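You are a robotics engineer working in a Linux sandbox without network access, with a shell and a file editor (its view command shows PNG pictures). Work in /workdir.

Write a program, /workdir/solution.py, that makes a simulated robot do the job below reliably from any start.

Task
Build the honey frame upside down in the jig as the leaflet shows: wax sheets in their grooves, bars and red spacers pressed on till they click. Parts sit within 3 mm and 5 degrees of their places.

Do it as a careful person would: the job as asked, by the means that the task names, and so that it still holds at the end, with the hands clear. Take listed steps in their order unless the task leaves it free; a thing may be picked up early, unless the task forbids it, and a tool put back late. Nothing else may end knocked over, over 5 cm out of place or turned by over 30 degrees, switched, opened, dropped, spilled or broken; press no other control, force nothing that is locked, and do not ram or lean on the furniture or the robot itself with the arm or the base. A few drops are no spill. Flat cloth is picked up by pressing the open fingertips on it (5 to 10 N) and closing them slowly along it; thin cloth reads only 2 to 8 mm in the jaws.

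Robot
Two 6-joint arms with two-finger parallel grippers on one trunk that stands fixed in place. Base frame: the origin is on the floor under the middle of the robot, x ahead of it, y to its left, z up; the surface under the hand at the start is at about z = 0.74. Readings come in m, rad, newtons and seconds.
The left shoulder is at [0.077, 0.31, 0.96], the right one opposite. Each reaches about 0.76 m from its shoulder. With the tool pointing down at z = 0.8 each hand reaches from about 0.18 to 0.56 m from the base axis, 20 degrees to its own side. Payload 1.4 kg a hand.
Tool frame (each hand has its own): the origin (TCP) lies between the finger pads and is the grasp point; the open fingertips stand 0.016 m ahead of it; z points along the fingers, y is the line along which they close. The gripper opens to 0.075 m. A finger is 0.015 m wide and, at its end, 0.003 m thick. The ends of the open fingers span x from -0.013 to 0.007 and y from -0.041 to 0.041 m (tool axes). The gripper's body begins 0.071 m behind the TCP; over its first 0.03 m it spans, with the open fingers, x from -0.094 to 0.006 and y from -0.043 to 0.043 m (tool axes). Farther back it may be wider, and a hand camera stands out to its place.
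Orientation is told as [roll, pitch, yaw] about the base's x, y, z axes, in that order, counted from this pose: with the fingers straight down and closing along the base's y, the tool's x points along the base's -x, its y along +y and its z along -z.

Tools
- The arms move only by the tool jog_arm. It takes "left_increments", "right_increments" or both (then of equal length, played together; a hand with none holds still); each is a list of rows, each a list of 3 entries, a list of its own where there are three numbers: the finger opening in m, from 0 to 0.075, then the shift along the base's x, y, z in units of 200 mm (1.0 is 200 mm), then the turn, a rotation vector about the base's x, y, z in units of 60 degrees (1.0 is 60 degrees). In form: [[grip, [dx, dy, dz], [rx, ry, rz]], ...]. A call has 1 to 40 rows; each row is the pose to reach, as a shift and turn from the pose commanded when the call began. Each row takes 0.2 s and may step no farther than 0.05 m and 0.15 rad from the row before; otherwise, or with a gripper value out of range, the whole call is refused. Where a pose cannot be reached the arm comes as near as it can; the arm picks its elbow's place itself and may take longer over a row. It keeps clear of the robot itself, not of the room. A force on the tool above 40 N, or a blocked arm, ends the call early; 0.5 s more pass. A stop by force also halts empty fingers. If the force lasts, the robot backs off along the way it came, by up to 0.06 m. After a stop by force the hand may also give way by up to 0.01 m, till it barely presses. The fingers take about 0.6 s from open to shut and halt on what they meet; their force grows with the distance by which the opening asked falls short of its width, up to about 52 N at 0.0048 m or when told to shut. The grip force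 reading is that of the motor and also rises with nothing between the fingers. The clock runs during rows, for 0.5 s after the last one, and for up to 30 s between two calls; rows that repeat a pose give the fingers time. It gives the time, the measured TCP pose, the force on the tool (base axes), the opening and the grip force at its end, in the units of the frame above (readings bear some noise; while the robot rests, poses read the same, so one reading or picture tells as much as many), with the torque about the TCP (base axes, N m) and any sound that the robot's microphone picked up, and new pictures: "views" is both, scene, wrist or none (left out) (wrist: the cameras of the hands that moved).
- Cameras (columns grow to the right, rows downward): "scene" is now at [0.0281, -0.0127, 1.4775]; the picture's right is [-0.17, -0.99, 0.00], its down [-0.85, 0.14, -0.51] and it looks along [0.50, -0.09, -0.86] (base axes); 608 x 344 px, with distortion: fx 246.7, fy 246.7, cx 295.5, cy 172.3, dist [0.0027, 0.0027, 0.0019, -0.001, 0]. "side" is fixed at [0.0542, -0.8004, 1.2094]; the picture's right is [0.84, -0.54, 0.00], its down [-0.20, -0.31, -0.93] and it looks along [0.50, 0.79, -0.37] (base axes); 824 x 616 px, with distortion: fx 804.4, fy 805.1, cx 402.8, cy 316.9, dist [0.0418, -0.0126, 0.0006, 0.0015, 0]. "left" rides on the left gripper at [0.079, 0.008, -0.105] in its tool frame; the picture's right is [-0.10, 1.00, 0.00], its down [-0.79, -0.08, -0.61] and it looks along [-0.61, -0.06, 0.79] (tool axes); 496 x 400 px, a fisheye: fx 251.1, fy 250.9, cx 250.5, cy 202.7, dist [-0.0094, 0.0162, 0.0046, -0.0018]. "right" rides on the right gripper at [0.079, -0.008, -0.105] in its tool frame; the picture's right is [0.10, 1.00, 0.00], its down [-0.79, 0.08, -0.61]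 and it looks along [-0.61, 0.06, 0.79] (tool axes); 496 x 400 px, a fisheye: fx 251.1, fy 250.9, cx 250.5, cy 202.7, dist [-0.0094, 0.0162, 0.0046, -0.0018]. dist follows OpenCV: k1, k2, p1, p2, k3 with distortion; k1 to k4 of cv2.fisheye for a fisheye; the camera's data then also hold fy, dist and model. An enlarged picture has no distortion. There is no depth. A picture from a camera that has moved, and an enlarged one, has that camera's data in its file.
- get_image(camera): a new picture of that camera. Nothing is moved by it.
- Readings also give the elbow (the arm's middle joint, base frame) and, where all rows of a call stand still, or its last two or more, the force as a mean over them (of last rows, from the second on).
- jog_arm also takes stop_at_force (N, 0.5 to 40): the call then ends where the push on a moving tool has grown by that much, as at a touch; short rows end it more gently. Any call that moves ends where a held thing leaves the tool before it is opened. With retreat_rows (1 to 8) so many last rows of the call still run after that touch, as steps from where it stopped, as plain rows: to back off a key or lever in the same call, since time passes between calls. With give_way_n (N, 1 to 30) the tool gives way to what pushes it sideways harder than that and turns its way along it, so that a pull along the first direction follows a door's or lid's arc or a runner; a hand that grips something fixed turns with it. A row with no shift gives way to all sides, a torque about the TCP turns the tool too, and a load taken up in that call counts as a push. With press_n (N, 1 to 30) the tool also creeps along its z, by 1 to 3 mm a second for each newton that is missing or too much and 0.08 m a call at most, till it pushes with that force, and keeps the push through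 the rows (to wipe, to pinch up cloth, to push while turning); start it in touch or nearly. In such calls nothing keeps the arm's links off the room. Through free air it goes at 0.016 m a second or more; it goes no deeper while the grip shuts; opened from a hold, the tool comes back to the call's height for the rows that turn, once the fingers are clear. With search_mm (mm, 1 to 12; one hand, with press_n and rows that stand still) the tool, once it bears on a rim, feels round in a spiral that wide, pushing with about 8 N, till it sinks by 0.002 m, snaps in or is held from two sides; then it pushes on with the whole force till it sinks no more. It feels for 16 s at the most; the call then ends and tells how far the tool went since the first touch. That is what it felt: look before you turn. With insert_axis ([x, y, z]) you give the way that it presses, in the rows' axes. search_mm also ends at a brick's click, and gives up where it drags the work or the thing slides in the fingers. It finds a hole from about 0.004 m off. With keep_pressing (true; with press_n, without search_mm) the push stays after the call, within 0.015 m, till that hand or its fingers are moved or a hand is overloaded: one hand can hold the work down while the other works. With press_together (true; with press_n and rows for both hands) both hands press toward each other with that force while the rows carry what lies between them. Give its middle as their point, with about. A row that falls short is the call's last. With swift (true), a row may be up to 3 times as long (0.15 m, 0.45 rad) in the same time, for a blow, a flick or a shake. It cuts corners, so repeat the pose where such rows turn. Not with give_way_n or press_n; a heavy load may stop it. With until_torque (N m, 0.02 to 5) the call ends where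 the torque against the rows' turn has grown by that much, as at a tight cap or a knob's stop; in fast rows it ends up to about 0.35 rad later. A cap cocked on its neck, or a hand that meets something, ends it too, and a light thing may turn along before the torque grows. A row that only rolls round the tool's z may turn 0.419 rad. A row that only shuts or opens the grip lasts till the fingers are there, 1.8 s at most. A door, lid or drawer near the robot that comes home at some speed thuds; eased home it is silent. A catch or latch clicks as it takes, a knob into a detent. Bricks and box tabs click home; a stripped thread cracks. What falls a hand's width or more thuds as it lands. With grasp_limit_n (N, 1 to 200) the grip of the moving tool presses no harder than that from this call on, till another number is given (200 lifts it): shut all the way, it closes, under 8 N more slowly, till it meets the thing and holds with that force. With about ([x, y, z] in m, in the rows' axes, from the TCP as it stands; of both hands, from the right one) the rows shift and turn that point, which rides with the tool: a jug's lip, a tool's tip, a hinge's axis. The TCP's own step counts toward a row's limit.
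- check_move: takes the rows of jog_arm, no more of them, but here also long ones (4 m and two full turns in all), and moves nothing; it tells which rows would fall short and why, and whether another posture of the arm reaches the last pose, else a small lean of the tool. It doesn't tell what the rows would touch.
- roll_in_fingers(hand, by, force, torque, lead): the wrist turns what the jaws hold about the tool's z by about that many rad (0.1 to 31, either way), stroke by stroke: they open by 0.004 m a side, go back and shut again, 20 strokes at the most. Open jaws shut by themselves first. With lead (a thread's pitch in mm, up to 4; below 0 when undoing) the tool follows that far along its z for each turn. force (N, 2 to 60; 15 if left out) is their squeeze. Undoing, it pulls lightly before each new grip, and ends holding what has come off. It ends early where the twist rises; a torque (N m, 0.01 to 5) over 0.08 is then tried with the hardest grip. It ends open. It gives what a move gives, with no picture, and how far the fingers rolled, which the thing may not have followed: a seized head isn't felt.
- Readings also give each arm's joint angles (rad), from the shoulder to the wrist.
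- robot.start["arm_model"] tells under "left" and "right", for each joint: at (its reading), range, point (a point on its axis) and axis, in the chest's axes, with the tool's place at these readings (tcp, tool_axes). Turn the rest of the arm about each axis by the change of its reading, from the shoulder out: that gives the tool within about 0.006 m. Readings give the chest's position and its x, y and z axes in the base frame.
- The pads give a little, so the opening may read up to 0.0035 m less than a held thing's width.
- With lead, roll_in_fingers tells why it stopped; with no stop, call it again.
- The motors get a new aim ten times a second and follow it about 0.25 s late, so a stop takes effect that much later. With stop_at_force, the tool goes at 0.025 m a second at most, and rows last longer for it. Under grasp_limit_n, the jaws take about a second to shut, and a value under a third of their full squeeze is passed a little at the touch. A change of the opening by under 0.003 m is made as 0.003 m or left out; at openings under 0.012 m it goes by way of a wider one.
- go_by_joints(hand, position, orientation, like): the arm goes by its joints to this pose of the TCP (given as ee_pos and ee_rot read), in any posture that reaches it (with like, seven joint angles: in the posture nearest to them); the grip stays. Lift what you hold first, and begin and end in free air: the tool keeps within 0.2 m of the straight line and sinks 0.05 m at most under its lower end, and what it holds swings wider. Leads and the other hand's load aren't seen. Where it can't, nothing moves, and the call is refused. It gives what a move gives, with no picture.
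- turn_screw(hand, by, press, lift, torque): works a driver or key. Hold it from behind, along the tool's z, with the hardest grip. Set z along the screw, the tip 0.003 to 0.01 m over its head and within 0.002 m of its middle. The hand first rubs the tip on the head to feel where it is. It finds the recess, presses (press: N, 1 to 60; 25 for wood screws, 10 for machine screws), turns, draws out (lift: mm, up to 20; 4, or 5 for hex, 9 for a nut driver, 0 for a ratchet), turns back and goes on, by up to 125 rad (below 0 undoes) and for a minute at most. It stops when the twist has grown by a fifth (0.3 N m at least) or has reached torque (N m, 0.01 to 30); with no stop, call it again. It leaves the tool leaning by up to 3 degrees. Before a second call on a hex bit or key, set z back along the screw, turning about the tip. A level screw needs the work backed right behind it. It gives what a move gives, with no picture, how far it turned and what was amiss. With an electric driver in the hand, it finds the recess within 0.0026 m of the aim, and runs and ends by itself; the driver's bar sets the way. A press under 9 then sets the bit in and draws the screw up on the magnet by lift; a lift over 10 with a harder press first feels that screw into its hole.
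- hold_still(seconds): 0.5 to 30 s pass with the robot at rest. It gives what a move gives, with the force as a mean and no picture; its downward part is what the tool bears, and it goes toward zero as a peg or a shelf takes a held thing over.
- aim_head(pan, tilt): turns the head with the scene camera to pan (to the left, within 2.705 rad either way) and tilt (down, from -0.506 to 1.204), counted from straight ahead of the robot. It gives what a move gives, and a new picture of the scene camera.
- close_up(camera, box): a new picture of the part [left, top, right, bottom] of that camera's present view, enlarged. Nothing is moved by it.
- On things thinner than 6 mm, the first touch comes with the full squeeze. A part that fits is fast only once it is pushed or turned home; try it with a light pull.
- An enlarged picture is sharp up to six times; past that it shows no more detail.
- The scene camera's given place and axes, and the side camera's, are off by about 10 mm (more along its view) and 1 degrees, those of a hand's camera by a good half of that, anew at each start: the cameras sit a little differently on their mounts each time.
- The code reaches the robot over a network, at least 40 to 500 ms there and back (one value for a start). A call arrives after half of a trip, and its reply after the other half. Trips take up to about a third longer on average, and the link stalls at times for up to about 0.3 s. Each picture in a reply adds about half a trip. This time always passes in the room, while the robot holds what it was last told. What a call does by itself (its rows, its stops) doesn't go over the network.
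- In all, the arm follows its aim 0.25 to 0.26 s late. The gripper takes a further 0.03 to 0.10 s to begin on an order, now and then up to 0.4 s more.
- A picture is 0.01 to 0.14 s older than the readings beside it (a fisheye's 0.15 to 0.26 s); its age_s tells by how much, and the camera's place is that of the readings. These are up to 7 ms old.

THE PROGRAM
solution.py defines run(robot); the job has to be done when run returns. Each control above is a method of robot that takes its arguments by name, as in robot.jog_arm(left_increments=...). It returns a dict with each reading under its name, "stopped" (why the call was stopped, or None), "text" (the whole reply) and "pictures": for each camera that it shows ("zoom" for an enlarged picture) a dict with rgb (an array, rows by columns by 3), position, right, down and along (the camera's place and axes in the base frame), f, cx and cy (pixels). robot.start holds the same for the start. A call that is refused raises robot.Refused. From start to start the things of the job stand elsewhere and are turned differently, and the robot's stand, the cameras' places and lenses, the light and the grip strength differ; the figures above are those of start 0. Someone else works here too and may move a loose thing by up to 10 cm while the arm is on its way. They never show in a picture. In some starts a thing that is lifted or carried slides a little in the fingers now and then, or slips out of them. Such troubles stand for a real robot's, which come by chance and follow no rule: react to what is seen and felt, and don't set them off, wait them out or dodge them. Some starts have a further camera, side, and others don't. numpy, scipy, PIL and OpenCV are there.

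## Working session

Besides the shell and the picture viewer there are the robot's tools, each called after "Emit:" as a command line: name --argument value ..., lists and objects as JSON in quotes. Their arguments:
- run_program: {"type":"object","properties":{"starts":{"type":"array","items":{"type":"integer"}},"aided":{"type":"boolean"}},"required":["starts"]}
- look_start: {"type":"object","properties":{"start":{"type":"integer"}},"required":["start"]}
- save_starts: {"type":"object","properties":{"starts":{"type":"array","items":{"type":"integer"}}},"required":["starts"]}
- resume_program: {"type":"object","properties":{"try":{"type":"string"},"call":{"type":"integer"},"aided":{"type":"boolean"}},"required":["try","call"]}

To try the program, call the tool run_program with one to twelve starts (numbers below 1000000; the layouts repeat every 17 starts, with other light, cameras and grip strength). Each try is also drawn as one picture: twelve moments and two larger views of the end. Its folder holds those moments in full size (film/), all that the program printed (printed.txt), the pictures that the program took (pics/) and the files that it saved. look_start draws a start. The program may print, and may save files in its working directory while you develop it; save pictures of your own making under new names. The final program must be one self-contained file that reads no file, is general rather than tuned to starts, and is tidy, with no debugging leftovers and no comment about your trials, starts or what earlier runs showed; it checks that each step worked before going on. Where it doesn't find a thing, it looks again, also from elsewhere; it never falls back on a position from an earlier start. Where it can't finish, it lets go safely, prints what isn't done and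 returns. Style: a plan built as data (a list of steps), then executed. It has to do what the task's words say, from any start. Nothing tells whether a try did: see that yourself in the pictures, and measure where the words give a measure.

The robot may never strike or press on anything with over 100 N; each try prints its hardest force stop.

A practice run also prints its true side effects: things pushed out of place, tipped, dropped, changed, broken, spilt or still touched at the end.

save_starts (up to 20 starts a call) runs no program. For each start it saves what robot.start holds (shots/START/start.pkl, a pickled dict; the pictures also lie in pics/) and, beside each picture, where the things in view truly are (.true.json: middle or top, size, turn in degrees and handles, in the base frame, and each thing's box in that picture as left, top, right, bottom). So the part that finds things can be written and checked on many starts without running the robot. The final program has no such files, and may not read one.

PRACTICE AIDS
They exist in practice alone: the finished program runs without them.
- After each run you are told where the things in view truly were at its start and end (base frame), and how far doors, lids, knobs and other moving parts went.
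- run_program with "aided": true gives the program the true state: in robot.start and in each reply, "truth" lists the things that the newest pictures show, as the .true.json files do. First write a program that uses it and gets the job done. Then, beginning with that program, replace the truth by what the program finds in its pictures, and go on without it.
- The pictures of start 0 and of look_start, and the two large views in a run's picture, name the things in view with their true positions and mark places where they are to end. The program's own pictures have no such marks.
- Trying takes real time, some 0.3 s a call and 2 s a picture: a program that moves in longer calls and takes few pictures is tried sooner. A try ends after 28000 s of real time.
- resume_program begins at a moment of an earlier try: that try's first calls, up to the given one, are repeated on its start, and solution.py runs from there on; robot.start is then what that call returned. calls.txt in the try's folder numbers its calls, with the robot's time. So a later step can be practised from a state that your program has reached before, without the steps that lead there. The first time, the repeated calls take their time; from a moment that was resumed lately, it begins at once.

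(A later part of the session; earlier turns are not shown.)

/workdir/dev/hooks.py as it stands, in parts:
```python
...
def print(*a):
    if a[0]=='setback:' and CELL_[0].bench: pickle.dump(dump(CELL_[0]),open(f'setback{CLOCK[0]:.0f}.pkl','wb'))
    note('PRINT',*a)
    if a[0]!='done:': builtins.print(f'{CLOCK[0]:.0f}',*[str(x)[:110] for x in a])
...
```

View /workdir/runs/064_start316/film.png

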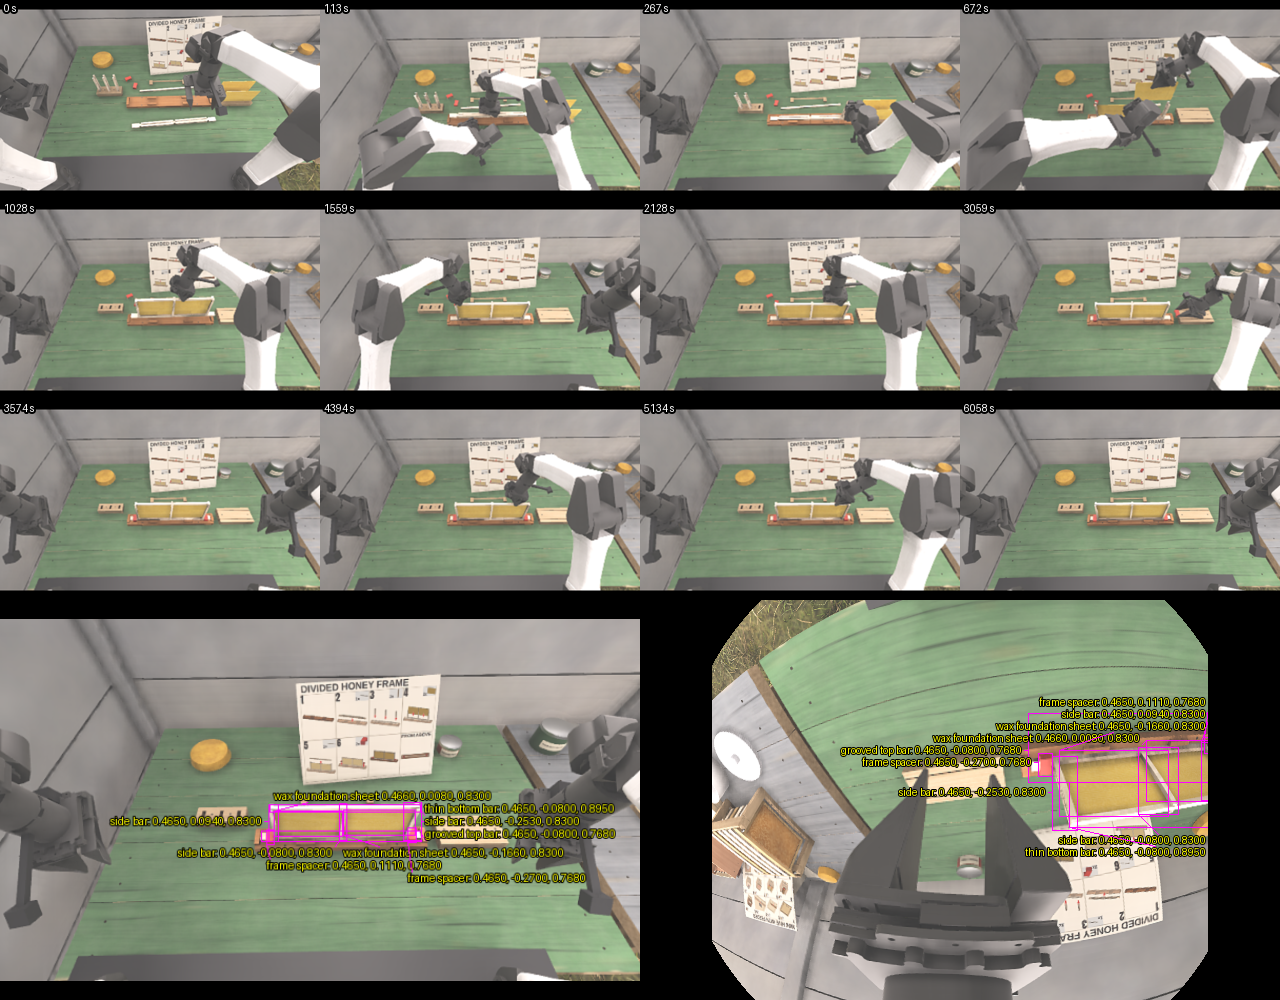

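```bash
cd /workdir; grep -v "jog_arm$\|go_by_joints$\|close_up$\|get_image$\|check_move$\|aim_head$\|hold_still$" runs/064_start316/calls.txt | head -20; ls runs/064_start316/pics | wc -l; ls runs/064_start316/pics | tail -4; ls runs/064_start316/film; cat src/k_plan.py
```

```text
2324
993_zoom.json
993_zoom.png
994_zoom.json
994_zoom.png
00_0s.png
01_113s.png
02_267s.png
03_672s.png
04_1028s.png
05_1559s.png
06_2128s.png
07_3059s.png
08_3574s.png
09_4394s.png
10_5134s.png
11_6058s.png


# ---------------------------------------------------------------- the job

@dataclass(frozen=True)
class Step:
    title: str
    kind: Kind
    seat: tuple    # of the middle of the part's underside, in mm from that of the jig


PLAN = [
    Step("lay the top bar in the jig, groove up", TOP, (0, 0, 20)),
    Step("press on the right side bar", SIDE, (0, -173.5, 20)),
    Step("press on the middle side bar", SIDE, (0, 0, 20)),
    Step("press on the left side bar", SIDE, (0, 173.5, 20)),
    Step("slide the left wax sheet into its grooves", WAX, (0, 86.9, 32)),
    Step("slide the right wax sheet into its grooves", WAX, (0, -86.9, 32)),
    Step("press on the bottom bar", BOTTOM, (0, 0, 150)),
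    Step("press on the left spacer", RED, (0, 190.3, 20.4)),
    Step("press on the right spacer", RED, (0, -190.3, 20.4)),
]
SETBACKS = 24    # how often things may go wrong before the robot gives up


class Builder(Hands):
    """Carries out the steps of a plan, checks each, and takes stock when something goes wrong."""

    def __init__(self, robot):
        super().__init__(robot)
        self.done, self.silent = {}, []    # the part of each step done; the steps that ended without their click

    def seat(self, step):
        return Berth(self.bench.T @ place(*step.seat), step.kind.entry * MM, final=True)

    def clicks_due(self, *more):
        return sum(bool(step.kind.presses) for step in [*self.done, *more])

    def has_clicked(self, step, part):
        """A click that the steps done do not account for is that of the part at this step's seat."""
        if step.kind.presses and self.clicks() >= self.clicks_due(step) and part.off(self.seat(step).T)[0] < 0.015:
            part.snapped = part.fast = True
        return part.snapped

    def choose(self, kind, seat):
        """The part to use: one in the hand or at the seat already, else the handiest; a lost one is looked for."""
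        part = min((part for part in self.parts if part.kind is kind and not part.seated),
                   key=lambda part: (not self.holder(part), part.off(seat.T)[0] > 0.03, part.lost,
                                     np.linalg.norm(part.middle() - seat.T[:3, 3] + X * 0.2)))
        if part.lost:
            self.seek(part, seat)
        return part

    def seek(self, part, seat):
        """Looks all over for a lost part, at first only for a clear sight of it."""
        likely = ([part.T] + [shifted(seat.T, Z * rise) for rise in np.arange(0, seat.entry, 0.02)]
                  + [self.bench.T @ T for kind, T in RACKED if kind is part.kind])
        for least in (0.55, 0.35):
            if any(self.find(part, camera, view, likely, least) for camera, view in self.outlooks(part.middle())):
                return
            part.mirages.clear()
        raise Trouble(f"a {part.name} is nowhere to be seen")

    def deliver(self, part, seat):
        """Takes the part to its seat, if need be by way of the table or the other hand; gives the watching cameras."""
        for _ in range(4):
            source = None if self.holder(part) else where_it_lies(self, part)
            berth, hold = next_leg(self, part, source, seat)
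            awkward = hold is None or part.kind is RED and hold.cost > AWKWARD and not part.tried
            if source and awkward and part.kind is not WAX and self.drag(part):
                continue
            if hold is None:
                part.lost = source is not None    # it may lie otherwise than it seemed to
                break
            if source:
                self.grasp(part, hold)
                self.lift(hold.arm, source.entry)
            if berth.aloft:
                self.hand_over(hold.arm, berth, seat)
                berth = seat
            cameras = self.put(self.holder(part), berth)
            if berth is seat:
                return cameras
            self.let_go(hold.arm)
            part.T = part.nearest_twin(berth.T)
            self.expect(part, cameras, self.doubt_about(part, 3))
        raise Trouble(f"the {part.name} cannot be brought to its place")

    def press_home(self, arm, seat):
        """Presses the held part, unless it hangs by an edge; if it gives no click and is astray, it is lifted again."""
        if arm.purchase() > 2 * MM:
            self.press(arm, arm.held)
        if not arm.held.snapped:
            self.expect_held(arm, [arm, self.head])
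            if not arm.held.near(seat.T, 9):
                arm.withdraw(Z * seat.entry)
                raise Trouble(f"the {arm.held.name} has not gone into its place")

    def sits(self, part, seat, cameras):
        """Whether the cameras see the part at its seat, or near enough to be pressed into it."""
        part.T = part.nearest_twin(seat.T)
        self.expect(part, cameras, doubt(1.5, 1))
        return part.near(seat.T, 6 if part.kind.presses else 3)

    def fresh_eyes(self, part, seat):
        """Clears the view of a seat and gives the cameras for a second opinion on the part in it."""
        self.clear_hands()
        for arm in sorted(self.arms, key=lambda arm: -arm.side * seat.T[1, 3]):
            if self.bring_eye(arm, apply(seat.T, part.rim), 0.2):
                return [arm, self.head]
        return [self.head]

    def carry_out(self, step):
        """Puts a part in its place and presses it home; its click tells that it sits, else it is checked by sight."""
        seat, cameras = self.seat(step), [self.head]
        part, pressed = self.choose(step.kind, seat), bool(step.kind.presses)
        if not self.has_clicked(step, part) and (pressed or self.holder(part) or not part.near(seat.T, 3)):
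            cameras = self.deliver(part, seat)
            if pressed:
                self.press_home(self.holder(part), seat)
        if self.holder(part):
            self.let_go(self.holder(part))
        part.T = part.nearest_twin(seat.T)
        if not self.has_clicked(step, part):
            if not (self.sits(part, seat, cameras) or self.sits(part, seat, self.fresh_eyes(part, seat))):
                raise Trouble(f"the {part.name} does not sit in its place")
            self.press_again(part, seat)
        if pressed and not self.has_clicked(step, part) and self.silent.count(step) < 2:
            self.silent.append(step)
            raise Trouble(f"the {part.name} has not clicked")
        if step.kind is not WAX:
            part.T = part.nearest_twin(seat.T)
        part.seated, self.done[step] = True, part
        print("done:", step.title)
        self.mend(part.middle())

    def mend(self, spot, thorough=False):
        """Presses anew while a click is missing: the parts in doubt, else the others, beginning near the spot."""
        steps = sorted((step for step in self.done if step.kind.presses),
                       key=lambda step: np.linalg.norm(self.done[step].middle() - spot))
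        doubtful = [step for step in steps if not self.done[step].fast]
        for step in doubtful * 2 + steps * (thorough or not doubtful):
            if self.clicks() < self.clicks_due():
                self.press_again(self.done[step], self.seat(step))
                self.done[step].T = self.done[step].nearest_twin(self.seat(step).T)

    def clear_hands(self):
        """Notes what has left the fingers, and gets the empty hands out of the way."""
        for arm in self.arms:
            arm.set_opening(arm.opening)
            if arm.held and not arm.holding():
                part, arm.held = arm.held, None
                part.lost = not part.seated
                part.T = shifted(part.T, -Z * part.height() * part.lost)
            if arm.held and (arm.held.seated or arm.held.snapped):
                self.let_go(arm)
            if not arm.held and arm.clearance(self.room(arm, alone=True), arm.q) < 0.008 and not self.parked(arm):
                self.let_go(arm)
        for arm in self.arms * 2:
            self.park(arm)

    def fallen(self):
        """Whether the joined side bars are gone from their places, as the head and then the free hands see it."""
        bars = {part: part.T for part in self.done.values() if part.kind is SIDE and part.snapped}
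        for camera in [self.head] + [arm for arm in self.arms if bars and not arm.held]:
            if camera is self.head or self.bring_eye(camera, [bar.middle() for bar in bars], 0.2):
                for bar, T in bars.items():
                    standing, bar.T = self.watch(bar, [camera], doubt(1, 0.5)) > 0.25 and bar.near(T, 4), T
                    if standing:
                        return False
        return bool(bars)

    def inspect(self):
        """Takes back the steps whose parts are seen to have left their places; what is joined cannot have.

        A side bar that leans is righted where it stands, since it would take the frame along if it were lifted.
        """
        for step, part in list(self.done.items()):
            if part.snapped and self.clicks() >= self.clicks_due() or part.kind is TOP and self.clicks():
                continue
            T, seat = part.T, self.seat(step)
            if not self.watch(part, [self.head], doubt(1.5, 1)):
                leaning = [T @ pose(R=turn(axis * 5 * DEG)) for axis in both_ways(X, Y) if part.kind is SIDE]
                self.find(part, self.head, self.table_view(), [T] + leaning)
            if part.snapped and part.leans_in(seat.T):
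                part.fast = False
                self.press_again(part, seat)
                part.T = part.nearest_twin(seat.T)
            elif part.near(seat.T, 7):
                part.T = T
            else:
                part.seated = part.snapped = part.fast = False
                del self.done[step]
                print("undone:", step.title)

    def stand_down(self):
        """Leaves what is still held where it is safe, and takes the hands away."""
        for arm in self.arms:
            with contextlib.suppress(Trouble):
                berth = arm.held and arm.holding() and refuge(self, arm.held)[0]
                if berth:
                    self.put(arm, berth)
            with contextlib.suppress(Trouble):
                if arm.held:
                    self.sink(arm, shifted(arm.held.T, -Z * arm.held.height()), 0)
                    self.let_go(arm)
        with contextlib.suppress(Trouble):
            self.clear_hands()

    def execute(self, plan):
        for _ in range(SETBACKS):
            try:
                if self.table is None:
                    self.survey()
                self.clear_hands()
                if self.fallen():
                    print("the frame has fallen out of the jig")
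                    self.done.clear()
                    break
                if not any(arm.held for arm in self.arms):
                    self.inspect()
                if len(self.done) == len(plan):
                    self.mend(self.bench.T[:3, 3], thorough=True)
                    break
                for step in plan:
                    if step not in self.done:
                        self.carry_out(step)
            except (Trouble, self.robot.Refused) as trouble:
                print("setback:", trouble)
        self.stand_down()
        for step in plan:
            if step not in self.done:
                print("NOT DONE:", step.title)
        if self.clicks() < self.clicks_due():
            print(f"NOT DONE: {self.clicks_due() - self.clicks()} of the pressed parts did not click home")


def run(robot):
    Builder(robot).execute(PLAN)
```

```bash
cd /workdir; cat src/j_work.py
```

```text
# ---------------------------------------------------------------- handling parts

SWERVE = 4.2 * MM    # how far a part may stray sideways as it goes in


class Hands(Cell):
    """Takes parts up, sets them down and presses them home."""

    def expect(self, part, cameras, basis):
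        """Looks at a part, which counts as lost if it is not there, and tells how well it was found."""
        rating = self.watch(part, cameras, basis)
        if not rating:
            part.lost = not (self.holder(part) or part.seated)
            part.mirages += [part.T] * part.lost
            raise Trouble(f"the {part.name} is not seen where it should be")
        return rating

    def expect_held(self, arm, cameras, wide=1.0, settling=np.zeros(3)):
        if not arm.holding():
            raise Trouble(f"the {arm.held.name} has left the fingers")
        sliding = turned(arm.T, doubt((2, 0.8, 2), (1, 2, 1)) * wide)
        self.expect(arm.held, cameras, np.c_[sliding, np.r_[0, 0, 0, settling]])

    def look_again(self, part, arm):
        """Seeks a loose part anew, since it may have been shifted or lie otherwise than it seemed to."""
        if part.long:
            lengthwise = [part.T @ place(0, y, 0) for y in (0, *both_ways(20, 40, 60, 80, 100))]
            self.find(part, self.head, self.table_view(), lengthwise)
        else:
            self.find(part, arm, arm.enlarged((90, 40, 410, 330)), [part.T] * (not part.tumbled()))

    def way_out(self, arm, part, T):
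        """The best straight shift that takes the open hand from pose T clear of the part."""
        itself, room, best = Room([part]), self.room(arm, without=[part]), (-np.inf, None)
        for way in (Z, unit(Z - T[:3, 2]), -T[:3, 2], unit(Z - 0.4 * T[:3, 2]), unit(Z + 0.3 * T[:3, 2])):
            far = 0.025
            while far < 0.15 and itself.clearance(hand_balls(shifted(T, way * far), 0.0)) < 0.014:
                far += 0.005
            path = np.array([shifted(T, way * d) for d in np.linspace(0.005, far, 6)])
            free = np.array([min(arm.clearance(room, arm.joints(U), arm.opening, enough=0.015, grace=8 * MM),
                                 itself.clearance(hand_balls(U, arm.opening), floor=-np.inf) + 5 * MM) for U in path])
            merit = free.min() + free.mean() - 0.1 * far + 0.3 * min(arm.slack(path).min() - 0.05, 0)
            best = max(best, (merit, way * far), key=lambda option: option[0])
        return best[1]

    def approach(self, part, hold):
        """Takes the hand to just before a hold by sight; gives the tool's pose in that hold."""
        arm = hold.arm
        part.tried.append((arm, part.T @ hold.tool))
        self.make_way(arm)
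        arm.opening = gape(hold.width)
        back = self.way_out(arm, part, part.T @ hold.tool)
        planned = shifted(part.T @ hold.tool, back)
        self.go_near(arm, planned)
        for mm in (3, 1, 1, 1):
            rating = self.expect(part, [arm, self.head], self.doubt_about(part, mm))
            unsure = mm > 1 if part.tumbled() else rating < 0.45 and part.kind not in (SIDE, WAX)
            if unsure and not (part.seated or self.holder(part)):
                self.look_again(part, arm)
            hover = shifted(part.T @ hold.tool, back)
            if np.linalg.norm(gap(planned, hover) / doubt(25, 20)) > 1:
                raise Trouble(f"the {part.name} has been moved")
            miss = arm.miss(hover, 0.6)
            if miss > 0.012:
                arm.slide(hover, 0.04, tremor=0.5, linger=3)
            elif miss > 3 * MM:
                arm.steady(hover, 3 * MM, 2)
            if miss < 8 * MM:
                break
        return part.T @ hold.tool

    def grasp(self, part, hold):
        arm, T = hold.arm, self.approach(part, hold)
        grounded = part.kind is not RED and hand_balls(T, hold.width)[:, 2].min() < TABLE_Z + 4 * MM
        near = shifted(T, Z * 4 * MM * grounded)
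        arm.slide(near, 0.03)
        arm.steady(near, 1.5 * MM, 4, 0.2 if grounded else 0.6)
        if arm.miss(near) > 4 * MM:
            raise Trouble(f"the hand does not get to the {part.name}")
        if grounded:    # the fingertips rest on the table as they shut, to get as much of a low bar as they can
            for arm.opening in (hold.width + 0.014, hold.width + 0.008):
                arm.slide(T, force=-4.5 * Z, tremor=1.0, linger=7)
        arm.set_opening(0.0, grasp_limit_n=40)
        if not max(hold.width - 0.004, 0.6 * MM) < arm.width < hold.width + 0.006:
            raise Trouble(f"the {part.name} is not between the fingers")
        arm.held, arm.clasp = part, arm.width
        arm.grip = arm.first_grip = inverse(arm.T) @ part.T

    def let_go(self, arm):
        """Opens the hand and draws it away from what is nearest."""
        part = arm.held or min(self.parts, key=lambda near: Room([near]).distances(arm.T[None, :3, 3]).min())
        arm.held = None
        arm.set_opening(min(max(arm.width + 0.014, arm.opening), WIDE_OPEN))
        arm.withdraw(self.way_out(arm, part, arm.T))

    def bring(self, arm, T, speed=0.008, point=(0, 0, 0), **options):
        """Slides the held part to pose T."""
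        arm.slide(T @ inverse(arm.grip), speed, point=apply(T, point), **options)

    def lift(self, arm, entry):
        """Lifts the held part free, upon which it lies flat against the pads; sets it back if it hangs by an edge."""
        part = arm.held
        part.source = Berth(part.T, entry)
        arm.withdraw(Z * (entry + 0.012))
        normal = arm.grip[:3, np.abs(arm.grip[1, :3]).argmax()]
        settling = np.cross(normal * np.sign(normal[1]), Y)
        arm.grip = arm.first_grip = screw(np.r_[0, 0, 0, 0.75 * settling], Z * PAD) @ arm.grip
        arm.arrange()
        self.expect_held(arm, [arm, self.head], 1.5, 0.3 * arm.T[:3, :3] @ settling)
        if arm.purchase() < 2.5 * MM and len(part.tried) < 3:
            self.sink(arm, part.source.T, entry)
            self.let_go(arm)
            raise Trouble(f"the {part.name} has slid in the fingers")

    def end_pose(self, arm, berth):
        end = letting_go(arm, self.room(arm, alone=True), arm.held, inverse(arm.grip), arm.width, berth)[1]
        if end is None:
            raise Trouble(f"the {arm.held.name} cannot be brought there as it is held")
        return end

    def hand_over(self, giver, meeting, seat):
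        """Passes the held part to the other hand, which takes it as the seat needs."""
        meeting.taker = meeting.taker - (0, 0, 0, 6 * MM)    # the part never lies in the fingers quite as planned
        part, T = giver.held, self.end_pose(giver, meeting) @ inverse(giver.grip)
        self.go_near(giver, T)
        giver.slide(T, 0.04)
        self.expect_held(giver, [giver, self.head])
        hold = hold_to_carry(self, [self.other(giver)], part, Berth(part.T, 0.0, aloft=True), seat)
        if hold is None:
            raise Trouble(f"the other hand cannot take the {part.name} over")
        self.grasp(part, hold)
        self.let_go(giver)
        self.expect_held(hold.arm, [*self.arms, self.head])

    def line_up(self, arm, target, cameras, tolerance):
        """Brings the held part to the target pose by sight; tells whether it got there."""
        for wide in (1.0, 0.5, 0.3, 0.3, 0.3):
            self.expect_held(arm, cameras, wide)
            T = target @ inverse(arm.grip)
            miss = arm.miss(T)
            if miss < tolerance:
                break
            if arm.miss(T, 1) > 0.022:
                droop = (apply(target, arm.held.feet) - apply(arm.held.T, arm.held.feet))[:, 2].max()
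                if droop > 0:    # an end that hangs low would catch on what is beside it
                    arm.withdraw(Z * (droop + 0.008))
                arm.slide(shifted(T, Z * 0.01), 0.03, tremor=0.5, linger=3)
            else:
                arm.steady(T, tolerance)
            if max(miss, arm.miss(T)) < 2 * tolerance and wide < 1:
                break
        return arm.miss(T) < tolerance + 1.5 * MM

    def notch(self, arm, hover, end, wall):
        """Sets a side bar's leaning foot on its notch, slides it to the wall and rights it; tells if it caught."""
        for T, force, tremor in ((shifted(hover, -Z * 7 * MM), -1.1 * Z, 0.7),
                                 (shifted(hover, (4 * wall - 8 * Z) * MM), 0.5 * wall - 1.2 * Z, 0.5),
                                 (shifted(end, Z * 9 * MM), 0.3 * wall - 0.6 * Z, 0.7)):
            self.bring(arm, T, tremor=tremor, force=force, linger=4)
            if (arm.held.T - end)[:3, 3] @ wall > 4 * MM or abs((arm.held.T - end)[:3, 3] @ end[:3, 0]) > SWERVE:
                return False
        return True

    def sink(self, arm, end, entry, cameras=()):
        """Feels the held part down towards the pose end, pushing a little where it sticks; gives the height left.

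        It goes no farther once the part swerves, since that would drag along what is under it. On a long way the
        cameras keep an eye on it, since an arm that strays by a few mm pries the side bars off.
        """
        height = lowest = seen = arm.held.T[2, 3] - end[2, 3]
        newtons = 0.0
        while height > MM and newtons < 3:
            if cameras and seen - height > 0.017 and height > 0.01:
                self.watch(arm.held, cameras, self.doubt_about(arm.held, 1))
                height = lowest = seen = arm.held.T[2, 3] - end[2, 3]
            step = min(0.002 if newtons else 0.02 if 0.022 < height < entry - 0.026 else 0.005, height)
            lower = shifted(end, Z * (height - step))
            self.bring(arm, lower, 0.008 + step / 3, tremor=0.7, force=-newtons * Z, linger=4)
            *swerve, height = (arm.held.T - end)[:3, 3]
            if np.hypot(*swerve) > SWERVE:
                break
            newtons = 0.0 if lowest - height > max(0.3 * step, MM) else newtons + (1.2 if height > 2.5 * MM else 3)
            lowest = min(lowest, height)
        return height

    def put(self, arm, berth):
        """Brings the held part into a berth and keeps hold of it; gives the cameras that look on."""
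        part, end = arm.held, self.end_pose(arm, berth)
        entry = berth.entry - (end - berth.T)[2, 3]
        hover = shifted(end, Z * (entry + 0.005))
        notched, tight = part.kind is SIDE and berth.final, berth.final or part.kind in (SIDE, WAX)
        wall = self.bench.T[:3, 1] * (1 if apply(inverse(self.bench.T), end[:3, 3])[1] < -0.05 else -1)
        if notched:
            hover = screw(np.r_[-wall * 4 * MM, np.cross(Z, wall) * 5 * DEG], hover[:3, 3] + wall * 4.5 * MM) @ hover
        high = shifted(hover, Z * 0.055) @ inverse(arm.grip)    # the far end of a long bar may droop on the way
        from_high = part.kind is BOTTOM and berth.final and arm.slack(high) > 0.08
        self.go_near(arm, high if from_high else shifted(hover, Z * 0.012) @ inverse(arm.grip))
        stroke = [arm.joints(between(hover, end, share) @ inverse(arm.grip)) for share in (0, 0.5, 1)]
        points = apply(shifted(end, Z * entry), part.feet)
        if part.long:    # the other hand looks at the half on its own side
            points = np.vstack([points[(points - points.mean(0))[:, 1] * arm.side < 0], points.mean(0)])
        cameras, other = [arm, self.head], self.other(arm)
        for attempt, aside in enumerate(np.outer((0, 0, 0, 1.5, -1.5), end[:3, 0] * MM)):
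            above, below = shifted(hover, aside), shifted(end, aside)
            if tight and attempt % 2 == 0 and self.bring_eye(other, points, 0.13, arm.T[:3, 1], attempt > 0, stroke):
                cameras = [other, arm, self.head]
            if self.line_up(arm, above, cameras, (part.kind.play if tight else 4) * MM):
                caught = not notched or self.notch(arm, above, below, wall)
                drops_in = not tight or part.kind is TOP and attempt > 0
                if caught and self.sink(arm, below, entry, cameras) < (12 if drops_in else 4) * MM:
                    return cameras
                arm.withdraw(Z * max(above[2, 3] - part.T[2, 3] + 0.004, 0.004))
        raise Trouble(f"the {part.name} does not go in")

    def touch(self, part, hold, newtons):
        """Sets the shut fingertips on a part; gives the tool's pose."""
        arm, T = hold.arm, self.approach(part, hold)
        arm.slide(shifted(T, Z * 5 * MM), 0.03)
        arm.steady(shifted(T, Z * 5 * MM), 1.5 * MM)
        arm.slide(T, tremor=0.7, force=-newtons * Z, linger=4)
        return T

    def drag(self, part):
        """Draws a part that is hard to take into the open with the shut fingertips; tells whether a hand got at it."""
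        hold, shift = hold_to_drag(self, part)
        if hold is None:
            return False
        arm, T = hold.arm, self.touch(part, hold, 3)
        start = arm.T
        arm.slide(shifted(T, shift), 0.015, tremor=0.6, force=unit(shift) - 3 * Z, linger=4)
        part.T = shifted(part.T, (arm.T - start)[:3, 3] * (0.8, 0.8, 0))    # it slips a little under the fingertips
        arm.withdraw(self.way_out(arm, part, arm.T))
        if not self.watch(part, [arm, self.head], self.doubt_about(part, 6)):
            self.look_again(part, arm)
        return True

    def press(self, arm, part):
        """Pushes down on the part, harder and harder, till it clicks."""
        self.make_way(arm)
        T, point, seated, before = arm.T, apply(arm.T, Z * PAD), part.T, self.clicks()
        ample, way = part.kind.newtons + 8, arm.slant(point)
        most, utmost = min(arm.might(arm.q, point), ample), min(1.1 * arm.might(arm.q, point, way), ample)
        pushes = [(-Z * newtons, 0.4) for newtons in (7, *np.arange(13, most - 1.5, 4), most)] + [(-Z * most, 1.0)]
        if arm.held and utmost > most + 1:    # what is held bears a slanting push, from which bare fingertips slide off
            pushes += [(way * newtons, 0.7) for newtons in (*np.arange(most + 3, utmost - 1.5, 3), utmost)]
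        with contextlib.suppress(Blocked):
            for force, tremor in pushes:
                if self.clicks() <= before and not arm.slid_off(T):
                    arm.slide(T, 0.008, tremor, force, point, linger=3)
        part.snapped |= self.clicks() > before
        if arm.slid_off(T):    # on its way back it would sweep the frame along
            arm.held, part.T = None, seated
            arm.aim_here()
            raise Trouble(f"the fingers have slid off the {part.name}")
        self.ease_off(arm, T, point)
        part.fast |= self.clicks() > before
        part.snapped |= part.fast

    def ease_off(self, arm, T, point):
        """Ends a push begun at pose T. At the last the hand stays as it is; to rise or turn back would undo a joint."""
        arm.slide(shifted(T, -Z * 4 * MM), 0.008, force=-5 * Z, point=point, linger=4, anyhow=True)
        arm.slide(shifted(arm.T, -Z * MM), 0.008, point=point, linger=3, anyhow=True)

    def press_again(self, part, seat):
        """Goes for a part at its seat anew, in one way after another, till there is one more click."""
        before, kind = self.clicks(), part.kind
        for point, poke in [(point, True) for point in kind.pokes] + [(point, False) for point in kind.presses]:
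            hold = self.clicks() <= before and hold_to_press(self, part, vec(*point) * MM, poke)
            if hold and poke:
                self.touch(part, hold, 2)
                self.press(hold.arm, part)
                hold.arm.withdraw(self.way_out(hold.arm, part, hold.arm.T))
            elif hold:
                self.grasp(part, hold)
                self.expect_held(hold.arm, [hold.arm, self.head], 0.5)
                end = part.nearest_twin(seat.T)
                if part.leans_in(end):
                    self.bring(hold.arm, shifted(end, Z * (part.T - end)[2, 3]), tremor=0.7, force=-Z, linger=4)
                self.sink(hold.arm, end, seat.entry)
                self.press(hold.arm, part)
                self.let_go(hold.arm)

    def clicks(self):
        return sum(arm.clicks for arm in self.arms)
```

```bash
cd /workdir; grep -n -i "click\|snap\|sound\|pop" src/f_arm.py src/c_vision.py src/h_cell.py src/a_head.py | head -20; grep -n "BOTTOM = \|SIDE = " -A7 src/b_shapes.py; grep -n "def hold_to_press" -A28 src/i_hold.py; cat runs/064_start316/pics/993_zoom.json | head -c 600; awk '$2>950 && $2<1330 {printf "%s:%s:%s ", $1,$2,substr($4,1,3)}' runs/064_start316/calls.txt | head -c 3500
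```

```text
src/f_arm.py:13:def heard(reply, *sounds):
src/f_arm.py:14:    """How often these sounds were heard in a call."""
src/f_arm.py:15:    return sum(line.count(sound) for line in reply["text"].splitlines() if line.startswith("heard") for sound in sounds)
src/f_arm.py:104:        self.held, self.clasp, self.clicks, self.leaning = None, 0.0, 0, False
src/f_arm.py:123:        self.clicks += heard(reply, "snap", "click") - heard(reply, "pop")
src/f_arm.py:208:                aim, last = aims.pop(0), step
131:SIDE = Kind(
132-    "side bar", SIDE_BAR, entry=16, play=1.2, newtons=18, presses=[(0, 0, 0)],
133-    holds=[((0, 0, z), axis, width) for z in (60, 80, 100, 115, 126) for axis, width in ((X, 22), (Y, 9))],
134-    lying=[(90, roll, yaw) for roll in (0, 90) for yaw in (0, 180)])
135-WAX = Kind(
136-    "wax sheet", SHEET, entry=128, play=1.8,
137-    holds=[((0, y, z), X, 2.2) for y in range(-60, 61, 15) for z in (88, 100)],
138-    lying=[(0, 90, 0), (0, 270, 0)])
139:BOTTOM = Kind(
140-    "bottom bar", BOTTOM_BAR, entry=10, play=1.3, newtons=23, presses=[(0, y, 0) for y in (0, -173, 173)],
141-    holds=[((0, y, z), X, 9.7) for y in both_ways(20, 40, 60, 85, 110, 135, 154) for z in (4, 7.5)])
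142-RED = Kind(
143-    "spacer", SPACER, entry=10, play=1.2, newtons=22, presses=[(0, 0, 10)], pokes=[(0, 0, 14.8)],
144-    holds=[((0, 0, 9), X, 37), ((0, 0, 12.5), X, 37), ((0, 0, 9), Y, 20), ((0, 0, 12.4), Z, 4.8)],
145-    lying=[(tip, 0, yaw) for tip in (0, 90, 180, 270) for yaw in (0, 60, 120)]
146-    + [(0, 90, yaw) for yaw in range(0, 360, 60)])
176:def hold_to_press(cell, part, point, poke):
177-    """The best way to push a point of the part down, holding it or with shut fingers, or None."""
178-    holds = Pokes(part, apply(part.T, point)) if poke else Holds(part, part.T, skewed=False)
179-    seat = Berth(part.T, 0.01, final=True)
180-    if not poke:
181-        holds.prices += 12 * np.linalg.norm((holds.pads - point)[:, :2], axis=1)
182-
183-    def bounds(arm):
184-        return tightness(arm, part.T @ holds.tools, seat), np.zeros(len(holds.tools))
185-
186-    def sequel(arm, tool, _):
187-        return 2 * weakness(arm, part.T @ tool, apply(part.T @ tool, Z * PAD), part.kind.newtons)
188-
189-    return cheapest(cell, cell.arms, part, part.T, holds, bounds, sequel)
190-
191-
192-def room_around(cell, part):
193-    return Room([TRUNK, cell.bench] + [other for other in cell.parts if other is not part])
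194-
195-
196-def hold_to_drag(cell, part):
197-    """The best way to set the shut fingertips on a part, or None, and the shift that then takes it into the open."""
198-    room, middle, lying = room_around(cell, part), part.middle(), Berth(part.T, 0.01)
199-
200-    def merit(shift):
201-        free = [room.clearance(part.balls(shifted(part.T, shift * share)), floor=-np.inf) for share in (0.3, 0.6, 1)]
202-        return 3 * min(free) + free[-1] - 0.2 * np.linalg.norm((middle + shift - 0.42 * X) * (1, 0.3, 0))
203-
204-    shift = max((turn(Z * angle * DEG) @ X * 0.04 for angle in range(0, 360, 30)), key=merit)
{"position": [0.0375, -0.0001, 1.4865], "right": [-0.001, -1.0, 0.0], "down": [-0.7958, 0.0008, -0.6056], "along": [0.6056, -0.0006, -0.7958], "f": 1301.8, "cx": -106.2, "cy": 145.4, "age_s": 0.034}491:952.6:jog 492:956.2:jog 493:958.2:jog 494:958.2:clo 495:958.3:clo 496:958.4:clo 497:958.5:clo 498:961.3:jog 499:963.2:jog 500:965.0:jog 501:967.0:jog 502:969.2:jog 503:971.6:jog 504:974.1:jog 505:977.7:jog 506:980.7:jog 507:982.3:jog 508:983.7:jog 509:986.1:jog 510:987.3:jog 511:988.4:jog 512:990.9:jog 513:997.1:jog 514:997.9:go_ 515:998.0:clo 516:998.2:clo 517:999.2:clo 518:999.3:clo 519:999.7:clo 520:999.8:clo 521:1008.8:jog 522:1008.9:clo 523:1009.0:clo 524:1009.2:clo 525:1013.4:jog 526:1015.6:jog 527:1019.2:jog 528:1021.0:jog 529:1023.5:jog 530:1023.6:clo 531:1023.7:clo 532:1023.8:clo 533:1028.2:jog 534:1030.2:jog 535:1036.2:jog 536:1036.2:clo 537:1036.3:clo 538:1036.4:clo 539:1036.5:clo 540:1036.7:clo 541:1036.8:clo 542:1043.7:jog 543:1043.8:clo 544:1043.9:clo 545:1044.0:clo 546:1044.1:clo 547:1044.2:clo 548:1044.3:clo 549:1053.4:jog 550:1057.0:jog 551:1060.6:jog 552:1060.6:clo 553:1060.7:clo 554:1060.8:clo 555:1061.0:clo 556:1061.1:clo 557:1061.2:clo 558:1068.6:jog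 559:1070.8:jog 560:1073.0:jog 561:1075.0:jog 562:1076.9:jog 563:1077.0:clo 564:1077.1:clo 565:1077.2:clo 566:1077.3:clo 567:1077.4:clo 568:1077.5:clo 569:1084.1:jog 570:1084.2:clo 571:1084.3:clo 572:1084.4:clo 573:1084.5:clo 574:1084.6:clo 575:1084.7:clo 576:1091.7:jog 577:1093.9:jog 578:1095.9:jog 579:1101.8:jog 580:1102.5:go_ 581:1104.3:jog 582:1106.3:jog 583:1108.4:jog 584:1110.3:jog 585:1112.6:jog 586:1115.0:jog 587:1117.6:jog 588:1120.4:jog 589:1123.8:jog 590:1125.3:jog 591:1125.4:clo 592:1125.5:clo 593:1125.6:clo 594:1127.6:jog 595:1130.2:jog 596:1130.2:clo 597:1130.3:clo 598:1130.5:clo 599:1130.6:clo 600:1133.7:jog 601:1136.5:jog 602:1136.6:clo 603:1136.7:clo 604:1136.8:clo 605:1136.9:clo 606:1141.2:jog 607:1141.3:clo 608:1141.4:clo 609:1141.5:clo 610:1141.6:clo 611:1144.5:jog 612:1148.1:jog 613:1151.7:jog 614:1153.6:jog 615:1153.7:clo 616:1153.8:clo 617:1153.9:clo 618:1154.0:clo 619:1156.5:jog 620:1158.5:jog 621:1160.5:jog 622:1162.7:jog 623:1165.0:jog 624:1167.6:jog 625:1170.4:jog 626:1174.0:jog 627:1177.0:jog 628:1178.5:jog 629:1179.9:jog 630:1182.7:jog 631:1185.1:jog 632:1189.0:jog 633:1189.1:clo 634:1189.2:clo 635:1189.3:clo 636:1193.5:jog 637:1195.8:jog 638:1199.4:jog 639:1201.2:jog 640:1201.2:clo 641:1201.4:clo 642:1201.5:clo 643:1203.9:jog 644:1205.6:jog 645:1207.6:jog 646:1209.8:jog 647:1212.2:jog 648:1214.7:jog 649:1217.5:jog 650:1220.5:jog 651:1224.5:jog 652:1226.0:jog 653:1227.4:jog 654:1229.8:jog 655:1232.0:jog 656:1237.2:jog 657:1238.0:go_ 658:1244.3:jog 659:1244.5:clo 660:1244.6:clo 661:1244.7:clo 662:1244.8:clo 663:1249.2:jog 664:1251.4:jog 665:1255.0:jog 666:1256.9:jog 667:1256.9:clo 668:1257.0:clo 669:1257.1:clo 670:1257.2:clo 671:1260.0:jog 672:1262.0:jog 673:1264.0:jog 674:1266.2:jog 675:1268.3:jog 676:1270.9:jog 677:1273.7:jog 678:1277.4:jog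 679:1280.5:jog 680:1282.1:jog 681:1283.5:jog 682:1286.3:jog 683:1287.5:jog 684:1288.7:jog 685:1290.7:jog 686:1296.8:jog 687:1297.6:go_ 688:1297.6:clo 689:1297.9:clo 690:1298.5:clo 691:1298.6:clo 692:1299.0:clo 693:1299.1:clo 694:1307.6:jog 695:1307.7:clo 696:1307.8:clo 697:1307.9:clo 698:1312.1:jog 699:1314.3:jog 700:1317.8:jog 701:1319.6:jog 702:1322.2:jog 703:1322.2:clo 704:1322.4:clo 705:1322.5:clo 706:1327.3:jog 707:1329.4:jog 
```

```bash
cd /workdir; python3 - <<'EOF'
from PIL import Image, ImageDraw
import glob,re,os
fs=sorted(glob.glob('runs/064_start316/pics/*.png'),key=lambda f:int(os.path.basename(f).split('_')[0]))
n=lambda f:int(os.path.basename(f).split('_')[0])
print(n(fs[0]),n(fs[-1]),len(fs))
want=[494,495,496,497,515,516,517,518,519,520,563,564,565,566,567,568,570,571,572,573,574,575,591,592,593,596,597,598,599,606]
sel=[f for f in fs if n(f) in want]
W=256;H=200
im=Image.new('RGB',(W*6,H*5))
for i,f in enumerate(sel[:30]):
    p=Image.open(f).convert('RGB');p.thumbnail((W,H));ImageDraw.Draw(p).text((2,2),str(n(f)),fill=(255,0,255))
    im.paste(p,((i%6)*W,(i//6)*H))
im.save('/tmp/m316.png')
EOF
```

```text
0 3258 1162
```

View /tmp/m316.png

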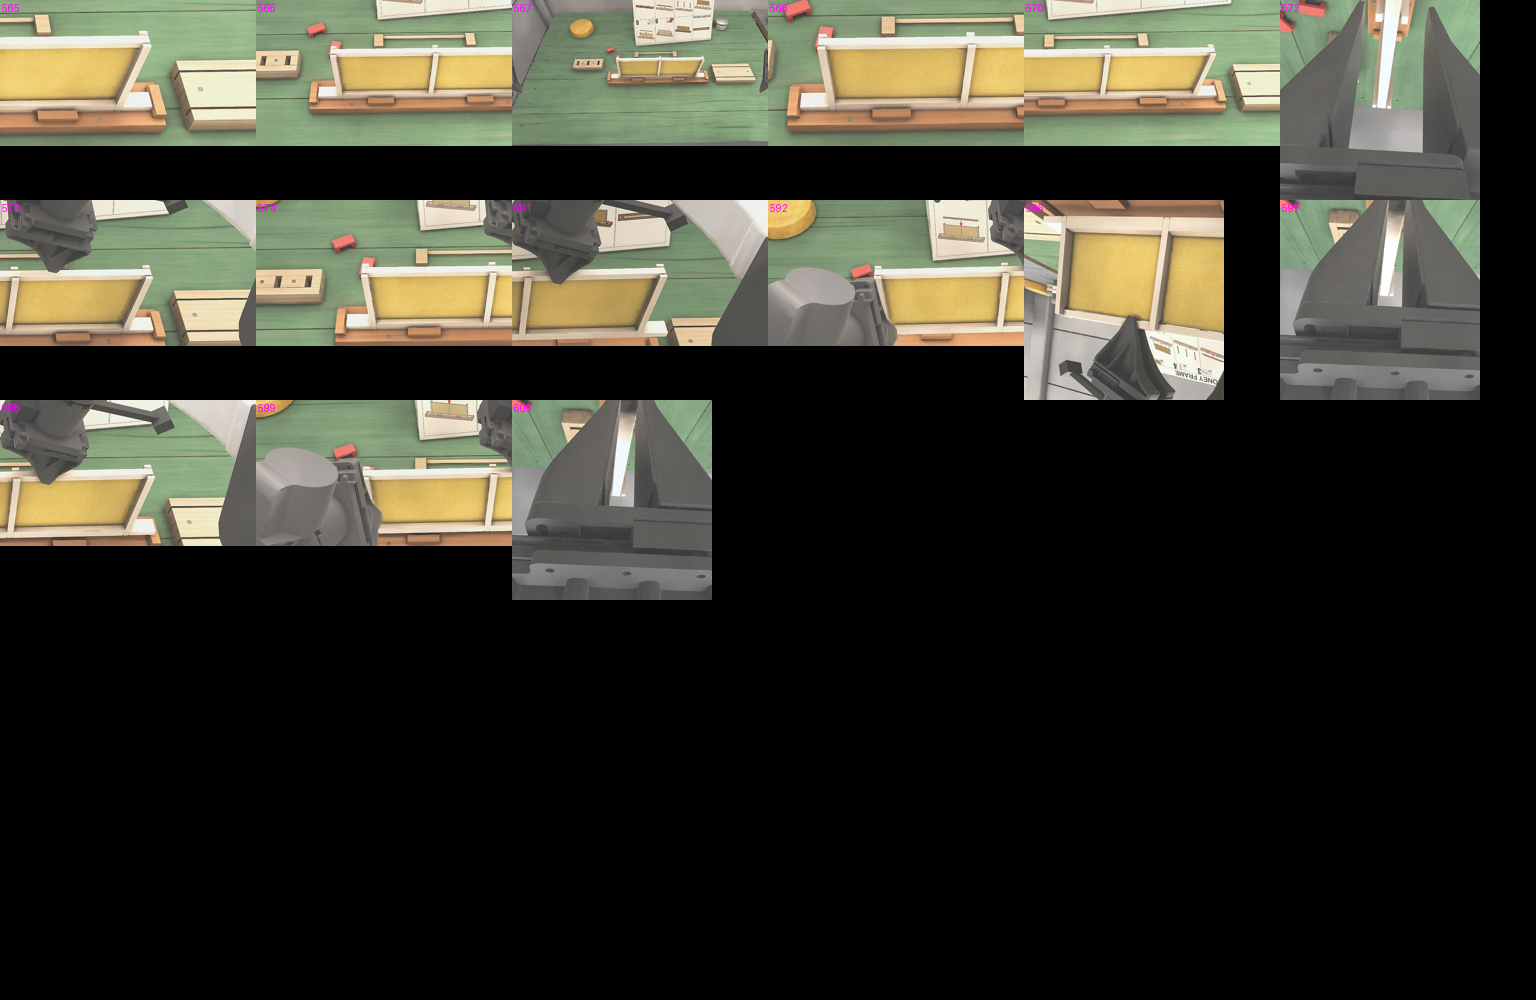

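```bash
cd /workdir; cmp solution.py runs/064_start316/solution.py && cmp solution.py /tmp/final_064.py && echo "delivered file = tested file"; grep -c "^done:" runs/064_start3*/printed.txt; grep -l "NOT DONE" runs/064_start3*/printed.txt; grep -n -i "trial\|debug\|truth\|/tmp\|/workdir\|todo" solution.py; head -20 solution.py
```

```text
delivered file = tested file
runs/064_start305/printed.txt:9
runs/064_start306/printed.txt:9
runs/064_start307/printed.txt:9
runs/064_start308/printed.txt:9
runs/064_start309/printed.txt:9
runs/064_start310/printed.txt:9
runs/064_start311/printed.txt:9
runs/064_start312/printed.txt:9
runs/064_start313/printed.txt:9
runs/064_start314/printed.txt:9
runs/064_start315/printed.txt:9
runs/064_start316/printed.txt:12
runs/064_start316/printed.txt
"""Builds a divided honey frame upside down in its jig."""
import contextlib
import itertools
from dataclasses import dataclass

import cv2
import numpy as np
from scipy.sparse.csgraph import dijkstra
from scipy.spatial import ConvexHull
from scipy.spatial.distance import cdist
from scipy.spatial.transform import Rotation

MM = 1e-3
DEG = np.pi / 180
X, Y, Z = np.eye(3)
TABLE_Z = 0.74
DICE = np.random.default_rng(0)


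# ---------------------------------------------------------------- poses
```

View /workdir/runs/064_start307/film.png

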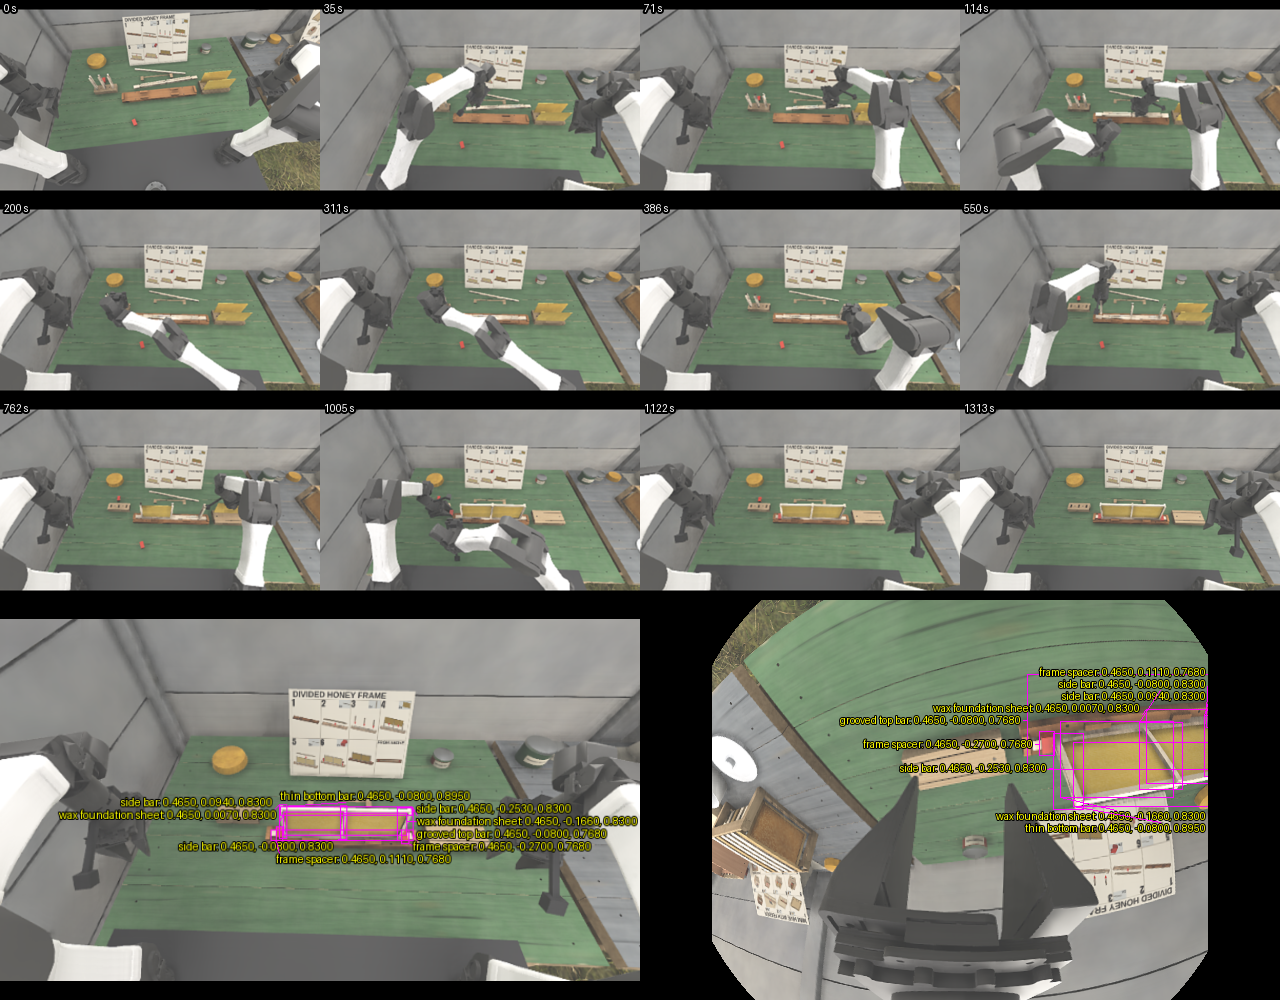

